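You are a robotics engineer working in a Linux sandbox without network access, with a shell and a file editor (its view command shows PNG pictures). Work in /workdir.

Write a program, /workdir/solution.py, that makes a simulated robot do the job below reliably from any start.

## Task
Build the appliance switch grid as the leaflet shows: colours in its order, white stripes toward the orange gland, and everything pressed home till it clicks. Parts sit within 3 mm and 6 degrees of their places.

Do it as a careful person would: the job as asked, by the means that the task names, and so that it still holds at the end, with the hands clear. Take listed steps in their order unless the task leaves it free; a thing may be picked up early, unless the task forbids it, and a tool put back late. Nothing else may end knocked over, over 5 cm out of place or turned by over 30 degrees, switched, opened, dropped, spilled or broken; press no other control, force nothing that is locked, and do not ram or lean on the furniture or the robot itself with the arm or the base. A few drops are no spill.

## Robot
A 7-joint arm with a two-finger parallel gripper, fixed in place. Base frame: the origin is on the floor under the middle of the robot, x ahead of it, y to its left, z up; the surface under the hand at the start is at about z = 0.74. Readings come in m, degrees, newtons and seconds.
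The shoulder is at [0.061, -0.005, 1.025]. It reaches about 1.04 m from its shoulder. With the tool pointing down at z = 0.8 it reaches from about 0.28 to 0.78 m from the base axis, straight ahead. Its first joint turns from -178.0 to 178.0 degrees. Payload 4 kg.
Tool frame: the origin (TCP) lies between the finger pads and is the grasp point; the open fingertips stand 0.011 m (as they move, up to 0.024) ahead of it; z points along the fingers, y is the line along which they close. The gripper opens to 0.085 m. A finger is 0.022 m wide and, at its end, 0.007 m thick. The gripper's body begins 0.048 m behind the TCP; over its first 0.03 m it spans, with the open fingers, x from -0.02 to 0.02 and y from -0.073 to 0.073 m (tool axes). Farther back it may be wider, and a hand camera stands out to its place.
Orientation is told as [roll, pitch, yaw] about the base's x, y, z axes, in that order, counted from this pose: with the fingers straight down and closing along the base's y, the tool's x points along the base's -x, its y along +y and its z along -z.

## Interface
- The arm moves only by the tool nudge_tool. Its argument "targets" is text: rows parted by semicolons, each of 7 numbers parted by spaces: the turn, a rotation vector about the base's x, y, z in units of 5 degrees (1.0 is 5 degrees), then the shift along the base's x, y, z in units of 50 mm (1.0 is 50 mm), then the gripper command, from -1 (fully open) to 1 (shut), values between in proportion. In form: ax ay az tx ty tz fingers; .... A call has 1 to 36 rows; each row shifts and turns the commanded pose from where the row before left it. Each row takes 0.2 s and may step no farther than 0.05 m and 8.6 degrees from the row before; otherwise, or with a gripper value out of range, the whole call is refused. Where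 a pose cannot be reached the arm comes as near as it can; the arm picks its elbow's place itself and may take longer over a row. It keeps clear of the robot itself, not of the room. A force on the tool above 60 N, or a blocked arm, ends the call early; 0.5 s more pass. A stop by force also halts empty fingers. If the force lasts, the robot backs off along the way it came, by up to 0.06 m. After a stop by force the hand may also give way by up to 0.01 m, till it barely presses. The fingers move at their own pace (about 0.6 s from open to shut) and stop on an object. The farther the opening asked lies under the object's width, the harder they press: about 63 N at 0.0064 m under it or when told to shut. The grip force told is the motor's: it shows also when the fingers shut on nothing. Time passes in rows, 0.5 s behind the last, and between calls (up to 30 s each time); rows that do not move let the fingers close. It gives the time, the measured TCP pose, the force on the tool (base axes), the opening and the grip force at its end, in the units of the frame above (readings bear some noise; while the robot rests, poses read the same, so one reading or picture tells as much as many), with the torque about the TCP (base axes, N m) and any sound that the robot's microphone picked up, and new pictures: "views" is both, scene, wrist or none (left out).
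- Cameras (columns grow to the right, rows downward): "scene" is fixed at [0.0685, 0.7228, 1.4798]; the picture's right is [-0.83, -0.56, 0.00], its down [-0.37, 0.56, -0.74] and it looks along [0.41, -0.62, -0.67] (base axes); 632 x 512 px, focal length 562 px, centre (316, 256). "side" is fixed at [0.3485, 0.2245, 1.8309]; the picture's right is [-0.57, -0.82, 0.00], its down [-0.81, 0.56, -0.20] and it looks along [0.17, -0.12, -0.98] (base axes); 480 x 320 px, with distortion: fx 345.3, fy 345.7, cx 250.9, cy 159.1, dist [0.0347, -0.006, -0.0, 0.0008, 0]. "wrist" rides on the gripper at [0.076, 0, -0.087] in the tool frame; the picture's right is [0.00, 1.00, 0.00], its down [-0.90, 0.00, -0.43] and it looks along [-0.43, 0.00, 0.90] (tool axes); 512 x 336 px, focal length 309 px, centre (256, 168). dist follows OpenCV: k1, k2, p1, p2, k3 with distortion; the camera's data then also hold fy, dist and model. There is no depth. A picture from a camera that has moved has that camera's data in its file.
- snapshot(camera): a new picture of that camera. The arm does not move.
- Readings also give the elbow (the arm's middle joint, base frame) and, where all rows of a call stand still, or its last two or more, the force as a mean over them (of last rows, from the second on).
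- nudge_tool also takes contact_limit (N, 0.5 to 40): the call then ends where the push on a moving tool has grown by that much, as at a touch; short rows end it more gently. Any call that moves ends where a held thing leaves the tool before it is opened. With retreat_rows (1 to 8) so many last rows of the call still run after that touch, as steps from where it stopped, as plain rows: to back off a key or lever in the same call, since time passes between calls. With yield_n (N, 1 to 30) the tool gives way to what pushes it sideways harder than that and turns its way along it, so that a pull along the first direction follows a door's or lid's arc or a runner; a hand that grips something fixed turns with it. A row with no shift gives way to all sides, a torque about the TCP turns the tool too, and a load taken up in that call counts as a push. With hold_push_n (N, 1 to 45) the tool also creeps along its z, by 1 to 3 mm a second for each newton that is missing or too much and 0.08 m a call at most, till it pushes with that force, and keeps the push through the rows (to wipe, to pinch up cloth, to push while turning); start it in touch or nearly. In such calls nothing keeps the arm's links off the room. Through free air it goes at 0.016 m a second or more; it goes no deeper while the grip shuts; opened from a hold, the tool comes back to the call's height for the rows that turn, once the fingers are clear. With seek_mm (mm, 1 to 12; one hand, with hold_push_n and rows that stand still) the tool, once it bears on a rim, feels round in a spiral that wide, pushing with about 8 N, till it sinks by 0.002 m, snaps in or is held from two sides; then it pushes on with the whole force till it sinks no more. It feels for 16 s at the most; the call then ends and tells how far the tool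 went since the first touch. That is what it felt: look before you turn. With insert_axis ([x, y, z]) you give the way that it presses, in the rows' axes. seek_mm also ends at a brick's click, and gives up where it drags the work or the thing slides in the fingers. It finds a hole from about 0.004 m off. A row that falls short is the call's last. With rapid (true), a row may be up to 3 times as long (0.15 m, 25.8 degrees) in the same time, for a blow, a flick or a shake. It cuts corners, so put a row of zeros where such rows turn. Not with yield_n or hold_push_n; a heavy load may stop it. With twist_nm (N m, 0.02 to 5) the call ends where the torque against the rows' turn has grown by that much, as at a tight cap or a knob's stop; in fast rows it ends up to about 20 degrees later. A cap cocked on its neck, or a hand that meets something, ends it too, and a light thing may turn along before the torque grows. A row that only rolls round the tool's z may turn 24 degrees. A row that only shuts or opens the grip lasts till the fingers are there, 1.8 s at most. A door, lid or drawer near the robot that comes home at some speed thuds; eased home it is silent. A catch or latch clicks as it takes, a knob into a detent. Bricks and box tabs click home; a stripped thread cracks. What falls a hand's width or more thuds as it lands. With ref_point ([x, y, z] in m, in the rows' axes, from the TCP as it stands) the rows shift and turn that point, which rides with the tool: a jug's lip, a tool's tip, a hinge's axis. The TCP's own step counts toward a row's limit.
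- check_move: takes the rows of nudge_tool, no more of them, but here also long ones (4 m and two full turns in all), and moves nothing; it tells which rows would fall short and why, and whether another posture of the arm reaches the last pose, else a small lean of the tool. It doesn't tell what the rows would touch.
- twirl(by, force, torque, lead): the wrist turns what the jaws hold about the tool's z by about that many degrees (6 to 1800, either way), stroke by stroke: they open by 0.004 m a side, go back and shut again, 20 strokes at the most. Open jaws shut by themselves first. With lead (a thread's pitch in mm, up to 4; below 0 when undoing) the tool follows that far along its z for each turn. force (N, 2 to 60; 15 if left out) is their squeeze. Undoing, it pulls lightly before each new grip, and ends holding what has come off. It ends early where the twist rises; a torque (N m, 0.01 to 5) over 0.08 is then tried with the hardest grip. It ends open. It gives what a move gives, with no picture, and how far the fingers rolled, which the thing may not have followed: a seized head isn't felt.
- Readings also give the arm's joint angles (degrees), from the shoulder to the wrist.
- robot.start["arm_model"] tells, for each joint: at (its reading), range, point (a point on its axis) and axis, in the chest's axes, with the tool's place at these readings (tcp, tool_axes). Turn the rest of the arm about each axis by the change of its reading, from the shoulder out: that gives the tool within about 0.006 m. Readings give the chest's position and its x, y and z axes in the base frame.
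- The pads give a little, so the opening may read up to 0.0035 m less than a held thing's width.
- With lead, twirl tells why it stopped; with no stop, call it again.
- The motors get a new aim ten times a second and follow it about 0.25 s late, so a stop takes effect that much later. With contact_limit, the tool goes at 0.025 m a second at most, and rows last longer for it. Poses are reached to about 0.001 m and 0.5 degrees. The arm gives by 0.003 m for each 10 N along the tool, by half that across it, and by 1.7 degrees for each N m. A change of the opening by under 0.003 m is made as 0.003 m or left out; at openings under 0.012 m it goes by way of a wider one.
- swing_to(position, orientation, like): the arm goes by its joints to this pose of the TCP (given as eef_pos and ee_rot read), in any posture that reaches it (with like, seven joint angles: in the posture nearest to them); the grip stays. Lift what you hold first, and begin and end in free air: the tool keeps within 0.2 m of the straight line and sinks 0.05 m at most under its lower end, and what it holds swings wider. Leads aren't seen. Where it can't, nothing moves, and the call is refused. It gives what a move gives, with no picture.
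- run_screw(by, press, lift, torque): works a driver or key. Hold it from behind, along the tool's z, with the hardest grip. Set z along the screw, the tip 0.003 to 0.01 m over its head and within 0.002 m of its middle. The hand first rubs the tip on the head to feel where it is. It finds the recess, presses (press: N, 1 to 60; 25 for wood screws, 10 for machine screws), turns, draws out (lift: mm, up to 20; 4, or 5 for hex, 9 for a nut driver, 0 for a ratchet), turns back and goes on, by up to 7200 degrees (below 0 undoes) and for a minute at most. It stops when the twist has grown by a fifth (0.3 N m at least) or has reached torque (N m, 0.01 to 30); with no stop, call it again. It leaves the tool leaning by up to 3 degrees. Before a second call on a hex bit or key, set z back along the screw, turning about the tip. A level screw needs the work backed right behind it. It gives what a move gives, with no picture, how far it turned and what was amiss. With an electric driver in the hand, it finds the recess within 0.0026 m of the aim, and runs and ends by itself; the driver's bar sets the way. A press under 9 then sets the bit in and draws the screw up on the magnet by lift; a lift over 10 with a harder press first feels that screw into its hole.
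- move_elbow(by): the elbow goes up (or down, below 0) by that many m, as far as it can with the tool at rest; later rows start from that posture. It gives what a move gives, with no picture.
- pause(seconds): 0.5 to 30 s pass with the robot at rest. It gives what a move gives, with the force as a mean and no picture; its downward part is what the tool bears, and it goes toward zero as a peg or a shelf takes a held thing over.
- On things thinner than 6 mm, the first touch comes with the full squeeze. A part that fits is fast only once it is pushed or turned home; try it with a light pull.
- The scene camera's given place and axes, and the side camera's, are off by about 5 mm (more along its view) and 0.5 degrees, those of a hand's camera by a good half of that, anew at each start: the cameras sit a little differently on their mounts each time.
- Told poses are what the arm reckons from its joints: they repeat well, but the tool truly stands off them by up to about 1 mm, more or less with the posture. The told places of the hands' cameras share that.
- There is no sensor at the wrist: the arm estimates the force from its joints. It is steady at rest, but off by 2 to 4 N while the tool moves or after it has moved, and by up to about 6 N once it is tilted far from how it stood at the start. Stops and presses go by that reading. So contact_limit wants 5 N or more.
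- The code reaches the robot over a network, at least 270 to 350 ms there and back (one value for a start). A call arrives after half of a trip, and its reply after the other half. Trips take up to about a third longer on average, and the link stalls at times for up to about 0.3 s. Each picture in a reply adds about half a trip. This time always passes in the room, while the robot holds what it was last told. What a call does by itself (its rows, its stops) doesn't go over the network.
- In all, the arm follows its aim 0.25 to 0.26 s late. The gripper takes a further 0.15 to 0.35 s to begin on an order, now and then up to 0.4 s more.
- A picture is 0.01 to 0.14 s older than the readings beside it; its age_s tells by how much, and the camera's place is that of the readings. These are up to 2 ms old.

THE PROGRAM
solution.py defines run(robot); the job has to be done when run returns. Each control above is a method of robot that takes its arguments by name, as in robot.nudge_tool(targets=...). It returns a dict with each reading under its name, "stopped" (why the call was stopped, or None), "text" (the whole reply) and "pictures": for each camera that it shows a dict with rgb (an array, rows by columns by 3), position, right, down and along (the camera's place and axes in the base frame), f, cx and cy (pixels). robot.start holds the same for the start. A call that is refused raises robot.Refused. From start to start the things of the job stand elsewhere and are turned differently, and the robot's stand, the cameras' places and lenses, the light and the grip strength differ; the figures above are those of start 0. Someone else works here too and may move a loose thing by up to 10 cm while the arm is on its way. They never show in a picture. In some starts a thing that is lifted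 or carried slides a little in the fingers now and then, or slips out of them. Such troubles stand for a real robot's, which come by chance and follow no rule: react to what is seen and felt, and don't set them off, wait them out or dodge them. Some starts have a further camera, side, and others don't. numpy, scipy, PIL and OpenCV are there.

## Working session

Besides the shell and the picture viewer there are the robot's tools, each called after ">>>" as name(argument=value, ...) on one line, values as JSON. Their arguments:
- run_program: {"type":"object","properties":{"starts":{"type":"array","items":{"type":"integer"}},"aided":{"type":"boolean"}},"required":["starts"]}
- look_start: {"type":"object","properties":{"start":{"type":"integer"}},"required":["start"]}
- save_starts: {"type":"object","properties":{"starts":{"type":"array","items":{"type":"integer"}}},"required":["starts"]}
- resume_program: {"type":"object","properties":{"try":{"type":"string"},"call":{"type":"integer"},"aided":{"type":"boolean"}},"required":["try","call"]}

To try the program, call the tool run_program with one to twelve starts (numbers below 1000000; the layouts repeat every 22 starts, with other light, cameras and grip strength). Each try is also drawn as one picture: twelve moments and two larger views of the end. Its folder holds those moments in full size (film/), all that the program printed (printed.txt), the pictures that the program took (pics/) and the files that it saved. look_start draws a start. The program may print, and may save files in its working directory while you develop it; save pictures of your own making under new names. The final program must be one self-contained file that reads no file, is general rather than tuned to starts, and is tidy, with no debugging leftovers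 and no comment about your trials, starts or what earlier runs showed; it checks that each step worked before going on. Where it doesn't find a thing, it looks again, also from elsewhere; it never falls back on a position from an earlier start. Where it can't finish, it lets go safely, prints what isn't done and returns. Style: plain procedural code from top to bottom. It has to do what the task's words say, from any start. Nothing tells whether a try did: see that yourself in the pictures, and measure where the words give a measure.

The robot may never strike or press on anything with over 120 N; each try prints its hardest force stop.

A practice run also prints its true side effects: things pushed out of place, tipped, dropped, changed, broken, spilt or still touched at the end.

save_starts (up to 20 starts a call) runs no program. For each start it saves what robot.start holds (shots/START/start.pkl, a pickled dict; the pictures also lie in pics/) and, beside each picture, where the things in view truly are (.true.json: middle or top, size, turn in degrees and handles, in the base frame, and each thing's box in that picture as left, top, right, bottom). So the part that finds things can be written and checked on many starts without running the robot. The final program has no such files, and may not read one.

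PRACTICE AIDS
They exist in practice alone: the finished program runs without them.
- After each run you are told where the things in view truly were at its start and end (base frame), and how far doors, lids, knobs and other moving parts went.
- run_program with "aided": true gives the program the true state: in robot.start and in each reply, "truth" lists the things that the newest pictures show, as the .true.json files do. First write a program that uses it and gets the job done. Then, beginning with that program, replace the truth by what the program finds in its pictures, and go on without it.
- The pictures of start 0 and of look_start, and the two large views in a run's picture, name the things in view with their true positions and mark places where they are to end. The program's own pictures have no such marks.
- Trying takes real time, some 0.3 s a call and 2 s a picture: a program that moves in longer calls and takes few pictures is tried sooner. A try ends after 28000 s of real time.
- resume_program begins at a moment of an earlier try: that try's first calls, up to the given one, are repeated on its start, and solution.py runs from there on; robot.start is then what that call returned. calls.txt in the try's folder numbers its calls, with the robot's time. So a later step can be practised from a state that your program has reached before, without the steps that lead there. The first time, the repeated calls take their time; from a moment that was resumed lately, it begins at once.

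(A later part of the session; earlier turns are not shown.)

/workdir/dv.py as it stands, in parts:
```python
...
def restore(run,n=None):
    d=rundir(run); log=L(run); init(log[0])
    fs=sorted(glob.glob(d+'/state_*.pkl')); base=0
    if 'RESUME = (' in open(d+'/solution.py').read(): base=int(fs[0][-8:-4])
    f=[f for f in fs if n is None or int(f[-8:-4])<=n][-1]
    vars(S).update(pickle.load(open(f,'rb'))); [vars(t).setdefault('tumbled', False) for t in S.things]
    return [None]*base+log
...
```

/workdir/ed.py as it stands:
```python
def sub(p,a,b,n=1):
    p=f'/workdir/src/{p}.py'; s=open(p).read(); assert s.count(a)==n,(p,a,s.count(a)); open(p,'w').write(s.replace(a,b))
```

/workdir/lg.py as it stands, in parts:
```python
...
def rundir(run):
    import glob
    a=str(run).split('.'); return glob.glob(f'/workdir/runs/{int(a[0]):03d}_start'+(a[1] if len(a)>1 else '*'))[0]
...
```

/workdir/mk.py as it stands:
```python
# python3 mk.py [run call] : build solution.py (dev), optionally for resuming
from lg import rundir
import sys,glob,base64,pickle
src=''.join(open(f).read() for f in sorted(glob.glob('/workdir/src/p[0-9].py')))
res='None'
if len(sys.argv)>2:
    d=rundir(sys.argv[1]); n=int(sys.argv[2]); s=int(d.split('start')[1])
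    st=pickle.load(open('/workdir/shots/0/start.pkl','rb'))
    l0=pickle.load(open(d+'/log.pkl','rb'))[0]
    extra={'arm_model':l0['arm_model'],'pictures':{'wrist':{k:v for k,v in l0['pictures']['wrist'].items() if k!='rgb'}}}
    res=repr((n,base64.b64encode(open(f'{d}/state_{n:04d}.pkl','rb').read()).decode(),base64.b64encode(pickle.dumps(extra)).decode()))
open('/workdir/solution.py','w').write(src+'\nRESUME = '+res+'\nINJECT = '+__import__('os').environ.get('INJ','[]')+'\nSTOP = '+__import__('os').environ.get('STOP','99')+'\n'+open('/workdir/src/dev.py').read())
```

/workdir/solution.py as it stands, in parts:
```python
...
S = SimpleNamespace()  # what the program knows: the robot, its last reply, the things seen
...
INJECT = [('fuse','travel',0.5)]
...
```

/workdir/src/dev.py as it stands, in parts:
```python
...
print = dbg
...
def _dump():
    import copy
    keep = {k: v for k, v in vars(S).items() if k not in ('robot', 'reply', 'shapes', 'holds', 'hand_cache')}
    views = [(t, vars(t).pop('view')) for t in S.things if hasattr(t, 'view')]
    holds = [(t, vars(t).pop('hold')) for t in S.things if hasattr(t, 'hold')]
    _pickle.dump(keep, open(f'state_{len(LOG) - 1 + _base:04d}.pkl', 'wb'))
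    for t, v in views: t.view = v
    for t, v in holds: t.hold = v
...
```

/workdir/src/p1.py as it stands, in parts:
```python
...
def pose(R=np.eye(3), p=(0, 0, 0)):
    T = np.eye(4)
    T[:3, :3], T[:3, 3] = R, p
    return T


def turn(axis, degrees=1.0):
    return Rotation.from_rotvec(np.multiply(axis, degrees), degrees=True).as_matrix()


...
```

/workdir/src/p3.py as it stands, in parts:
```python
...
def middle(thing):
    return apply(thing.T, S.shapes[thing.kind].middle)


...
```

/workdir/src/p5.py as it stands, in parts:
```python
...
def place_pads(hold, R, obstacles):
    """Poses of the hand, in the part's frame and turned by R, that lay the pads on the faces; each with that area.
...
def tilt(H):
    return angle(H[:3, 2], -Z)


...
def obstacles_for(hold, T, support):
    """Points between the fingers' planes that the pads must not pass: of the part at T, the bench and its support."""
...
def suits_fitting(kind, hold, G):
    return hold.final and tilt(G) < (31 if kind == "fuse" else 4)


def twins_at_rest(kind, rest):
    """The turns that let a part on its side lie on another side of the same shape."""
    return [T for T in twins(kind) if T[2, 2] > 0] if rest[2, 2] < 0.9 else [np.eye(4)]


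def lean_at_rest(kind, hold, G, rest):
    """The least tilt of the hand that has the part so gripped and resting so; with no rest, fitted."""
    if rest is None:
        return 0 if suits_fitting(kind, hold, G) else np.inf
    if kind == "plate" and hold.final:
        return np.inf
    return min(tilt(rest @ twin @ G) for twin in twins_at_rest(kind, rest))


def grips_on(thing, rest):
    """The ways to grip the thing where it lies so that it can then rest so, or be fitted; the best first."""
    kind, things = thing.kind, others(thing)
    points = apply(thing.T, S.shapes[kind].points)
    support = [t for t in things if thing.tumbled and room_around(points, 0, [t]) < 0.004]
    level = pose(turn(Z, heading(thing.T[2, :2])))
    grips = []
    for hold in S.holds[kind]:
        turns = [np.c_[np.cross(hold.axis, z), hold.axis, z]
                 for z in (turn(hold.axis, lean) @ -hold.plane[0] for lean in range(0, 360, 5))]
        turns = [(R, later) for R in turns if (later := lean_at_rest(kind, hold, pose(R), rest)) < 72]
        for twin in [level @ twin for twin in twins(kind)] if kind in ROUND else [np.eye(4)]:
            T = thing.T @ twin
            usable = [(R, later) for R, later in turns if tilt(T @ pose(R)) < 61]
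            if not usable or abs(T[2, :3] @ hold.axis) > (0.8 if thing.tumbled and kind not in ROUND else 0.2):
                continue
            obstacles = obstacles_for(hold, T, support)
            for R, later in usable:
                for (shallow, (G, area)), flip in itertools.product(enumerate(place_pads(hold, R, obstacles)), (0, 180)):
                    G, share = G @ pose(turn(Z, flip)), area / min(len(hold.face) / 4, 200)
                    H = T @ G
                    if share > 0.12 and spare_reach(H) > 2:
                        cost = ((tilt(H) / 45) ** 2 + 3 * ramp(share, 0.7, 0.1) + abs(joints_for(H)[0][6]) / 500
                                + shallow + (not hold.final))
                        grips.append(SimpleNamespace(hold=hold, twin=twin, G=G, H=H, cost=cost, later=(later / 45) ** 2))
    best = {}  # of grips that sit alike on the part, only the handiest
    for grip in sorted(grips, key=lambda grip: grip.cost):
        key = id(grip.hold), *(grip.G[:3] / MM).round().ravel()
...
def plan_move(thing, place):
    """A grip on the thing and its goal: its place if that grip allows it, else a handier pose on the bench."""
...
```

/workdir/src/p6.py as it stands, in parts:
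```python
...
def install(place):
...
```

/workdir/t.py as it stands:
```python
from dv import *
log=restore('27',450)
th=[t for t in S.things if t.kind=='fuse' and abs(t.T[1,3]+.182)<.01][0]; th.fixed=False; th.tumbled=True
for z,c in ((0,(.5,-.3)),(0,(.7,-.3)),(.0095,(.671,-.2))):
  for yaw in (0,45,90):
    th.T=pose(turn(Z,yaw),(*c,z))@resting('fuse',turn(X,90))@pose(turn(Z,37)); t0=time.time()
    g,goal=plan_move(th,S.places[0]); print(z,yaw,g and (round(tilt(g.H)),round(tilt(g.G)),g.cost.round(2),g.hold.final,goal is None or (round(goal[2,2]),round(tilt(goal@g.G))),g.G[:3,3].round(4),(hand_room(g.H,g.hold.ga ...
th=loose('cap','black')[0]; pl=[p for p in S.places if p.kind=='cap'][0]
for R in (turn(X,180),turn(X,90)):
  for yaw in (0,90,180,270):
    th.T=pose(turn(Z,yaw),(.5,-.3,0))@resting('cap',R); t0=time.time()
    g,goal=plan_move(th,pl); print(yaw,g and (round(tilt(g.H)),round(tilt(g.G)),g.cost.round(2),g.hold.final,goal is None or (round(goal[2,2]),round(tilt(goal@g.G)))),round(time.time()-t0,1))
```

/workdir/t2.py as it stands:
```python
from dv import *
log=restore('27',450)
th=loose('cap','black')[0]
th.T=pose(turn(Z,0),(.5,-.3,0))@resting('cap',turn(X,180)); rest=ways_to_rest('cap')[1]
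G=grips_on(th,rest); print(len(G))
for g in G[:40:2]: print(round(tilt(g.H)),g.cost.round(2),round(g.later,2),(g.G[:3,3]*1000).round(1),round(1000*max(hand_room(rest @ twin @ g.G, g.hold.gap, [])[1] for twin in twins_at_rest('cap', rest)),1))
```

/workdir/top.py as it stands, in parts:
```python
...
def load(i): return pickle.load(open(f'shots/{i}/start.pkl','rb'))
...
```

```bash
cd /workdir && python3 - <<'E'
from ed import sub
s=open('src/p5.py').read()
a=s.index('def lean_at_rest('); b=s.index('def grips_on(')
s=s[:a]+'''def leans_for(kind, hold, rest):
    """The hand's turns on the hold with which the part can then rest so, or with no rest, be fitted.

    Each comes with the hand's tilt at that time, and with what is then in the way of the pads.
    """
    rests = [rest @ twin for twin in twins_at_rest(kind, rest)] if rest is not None else []
    obstacles, leans = functools.cache(lambda k: obstacles_for(hold, rests[k], [])), []
    for lean in range(0, 360, 5):
        z = turn(hold.axis, lean) @ -hold.plane[0]
        R = np.c_[np.cross(hold.axis, z), hold.axis, z]
        tilts = [tilt(T @ pose(R)) for T in rests]
        if not rests and suits_fitting(kind, hold, pose(R)):
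            leans.append((R, 0, np.zeros((0, 3))))
        elif rests and min(tilts) < 72 and not (kind == "plate" and hold.final):
            leans.append((R, min(tilts), obstacles(np.argmin(tilts))))
    return leans


'''+s[b:]
open('src/p5.py','w').write(s)
sub('p5','''        turns = [np.c_[np.cross(hold.axis, z), hold.axis, z]
                 for z in (turn(hold.axis, lean) @ -hold.plane[0] for lean in range(0, 360, 5))]
        turns = [(R, later) for R in turns if (later := lean_at_rest(kind, hold, pose(R), rest)) < 72]
''','''        leans = leans_for(kind, hold, rest)
''')
sub('p5','usable = [(R, later) for R, later in turns if tilt(T @ pose(R)) < 61]','usable = [lean for lean in leans if tilt(T @ pose(lean[0])) < 61]')
sub('p5','''            for R, later in usable:
                for (shallow, (G, area)), flip in itertools.product(enumerate(place_pads(hold, R, obstacles)), (0, 180)):
''','''            for R, later, later_obstacles in usable:
                pads = place_pads(hold, R, np.vstack([obstacles, later_obstacles]))
                for (shallow, (G, area)), flip in itertools.product(enumerate(pads), (0, 180)):
''')
E
python3 t2.py | head -8; python3 t.py | sed 's/np.float64//g' | cut -c1-50,95-
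cat > t3.py <<'E'
# regression: plan every loose thing of some runs
from dv import *
for run in sys.argv[1:]:
    log=restore(run,0+int(sorted(glob.glob(rundir(run)+'/state_*'))[0][-8:-4])); out=[]; t0=time.time()
    for t in [t for t in S.things if not t.fixed or t.kind=='fuse']:
        pl=[p for p in S.places if (p.kind,p.colour)==(t.kind,t.colour)][0]
        g,goal=plan_move(t,pl)
        out.append(t.kind[:2]+(f"{g.hold.width*1000:.0f}/{tilt(g.H):.0f}"+('F' if goal is None else f">{'U' if goal[2,2]>.9 else 'S'}{tilt(goal@g.G):.0f}") if g else f'--{middle(t)[:2].round(2)}'))
    print(run,' '.join(out),round(time.time()-t0))
E
python3 t3.py 25.0 26.7 26.10
```

```text
44
20 1.75 2.42 [-11.3   0.  -12.4] -1.5
20 1.93 2.42 [ 11.3   0.  -12.4] -50.6
25 2.26 2.09 [ 13.3   0.  -12.1] 2.9
25 2.46 2.09 [ 13.3   0.  -12.1] -44.5
30 2.85 1.78 [ 14.4   0.  -11.9] 2.6
30 3.03 1.78 [ 14.4   0.  -11.9] -38.2
35 3.34 1.49 [-15.5   0.  -11.6] 2.5
0 0 (25, 65, (3.96), False, (1, 65), array([0.0241
0 45 (25, 65, (3.98), False, (1, 65), array([0.024
0 90 (25, 65, (3.93), False, (1, 65), array([0.024
0 0 (0, 90, (1.41), True, (0, 0), array([-0.0226, 
0 45 (25, 65, (5.97), False, (1, 65), array([0.024
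0 90 (25, 65, (5.56), False, (1, 65), array([-0.02
0.0095 0 (25, 65, (5.78), False, (1, 65), array([0
0.0095 45 (25, 65, (6.08), False, (1, 65), array([
0.0095 90 (20, 70, (5.16), True, (1, 70), array([0
0 (25, 155, (2.26), False, (0, 65)) 5.2
90 (25, 155, (2.26), False, (0, 65)) 5.4
180 (25, 155, (2.26), False, (0, 65)) 5.2
270 (25, 155, (2.26), False, (0, 65)) 5.4
0 (25, 65, (1.06), True, (1, 65)) 0.7
90 (25, 65, (1.03), True, (1, 65)) 0.6
180 (25, 65, (1.12), True, (1, 65)) 0.9
270 (25, 65, (1.81), True, (1, 65)) 0.8
25.0 sw26/25>U60 sw26/20>U65 sw26/20>U65 ho26/5>S5 ho26/15>U70 ho26/20>U65 fr61/0F ho38/5>S5 ca17/15>U15 ca17/0F ca17/0F ca17/0F pl61/0F fr61/0F fu6/5F fu6/0F fu6/0F fu6/5F 25
26.7 sw26/15>U70 sw26/5>S5 sw26/20>U65 sw26/15>U70 ho26/20>U65 ho26/15>U70 fr61/0F fr61/0F ca17/0F ca17/0F pl61/0F ca17/30>U30 ho38/11>S11 ho26/20>U65 ca--[ 0.82 -0.71] fu6/5F fu6/10F fu6/5F fu6/5F 19
26.10 sw26/5>S5 sw27/7>S7 ho26/15>U70 ho26/15>U70 ho26/15>U70 ho26/25>U60 fr61/0F sw26/10>S10 ca17/5>U5 ca17/0F fr61/0F sw26/15>U70 pl61/15>U15 ca17/15>U15 ho--[0.92 0.04] fu6/5F fu6/5F fu6/0F fu6/0F 56
```

```bash
cd /workdir && python3 - <<'E'
from ed import sub
sub('dev',"S.load is not None and S.load.kind == INJECT[0][0] and","S.load is not None and _count[0] >= INJECT[0][0] and")
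sub('dev',"def install(place):\n    _dump();","_count = [0]\ndef install(place):\n    _count[0] += 1; _dump();")
E
INJ="[(1,'lift',0.6),(1,'travel',0.1,'0 0 0 0 0.2 0'),(2,'travel',0.4,'0 0 0 -0.6 0 0'),(3,'travel',0.05,'0 0 0 0.05 -0.15 0'),(4,'travel',0.3,'0.5 0 0 -0.3 0 0'),(5,'travel',0.1,'0 0 0 0.6 0 0'),(6,'travel',0.2,'0 1 0 0 0.9 0')]" STOP=6 python3 mk.py 25.0 450
```

```text
(no output)
```

>>> resume_program(try="025_start0", call=450)

```text
start 0: the program ran to its end; ended at 2430 s after 782 calls; force stops 0; side effects: none; picture: runs/028_start0/film.png
truly, at the start (base frame, m): brown fuse middle [0.67, -0.182, 0.753], turned -90.0 degrees; brown fuse middle [0.67, -0.272, 0.753], turned -90.0 degrees; black fuse middle [0.67, -0.137, 0.753], turned -90.0 degrees; red fuse middle [0.67, -0.227, 0.753], turned -90.0 degrees; grid frame middle [0.398, 0.1, 0.745], turned -55.0 degrees; grid frame middle [0.326, 0.326, 0.745], turned -64.0 degrees; washer switch middle [0.317, -0.106, 0.752], turned 86.0 degrees; fridge switch middle [0.602, -0.134, 0.752], turned -165.0 degrees; hood switch middle [0.354, -0.209, 0.752], turned -38.0 degrees; hob switch middle [0.528, -0.206, 0.752], turned 156.0 degrees; fuse holder middle [0.684, -0.062, 0.752], turned -161.0 degrees; fuse holder middle [0.693, 0.15, 0.752], turned -43.0 degrees; fuse holder middle [0.602, -0.246, 0.752], turned 89.0 degrees; fuse holder middle [0.47, -0.29, 0.752], turned -99.0 degrees; fuse cap middle [0.497, 0.221, 0.748], turned 16.0 degrees; fuse cap middle [0.466, 0.274, 0.748], turned -8.0 degrees
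truly, at the end (base frame, m): brown fuse middle [0.561, -0.142, 0.753], turned -134.0 degrees; grid frame middle [0.6, 0.05, 0.791], turned -90.0 degrees; grid frame middle [0.54, 0.05, 0.791], turned -90.0 degrees; washer switch middle [0.599, 0.092, 0.793], turned -90.0 degrees; fridge switch middle [0.599, 0.064, 0.793], turned -90.0 degrees; hood switch middle [0.599, 0.036, 0.793], turned -90.0 degrees; hob switch middle [0.599, 0.008, 0.793], turned -90.0 degrees; fuse holder middle [0.539, 0.036, 0.791], turned -90.0 degrees; fuse holder middle [0.54, 0.008, 0.791], turned -90.0 degrees; fuse holder middle [0.539, 0.064, 0.791], turned -90.0 degrees; fuse holder middle [0.539, 0.092, 0.791], turned -90.0 degrees; fuse cap middle [0.497, 0.221, 0.748], turned 16.0 degrees; fuse cap middle [0.466, 0.274, 0.748], turned -8.0 degrees; fuse cap middle [0.705, 0.06, 0.748], turned 138.0 degrees; fuse cap middle [0.718, 0.406, 0.748], turned -116.0 degrees; cover plate middle [0.555, 0.422, 0.773], turned -90.0 degrees
```

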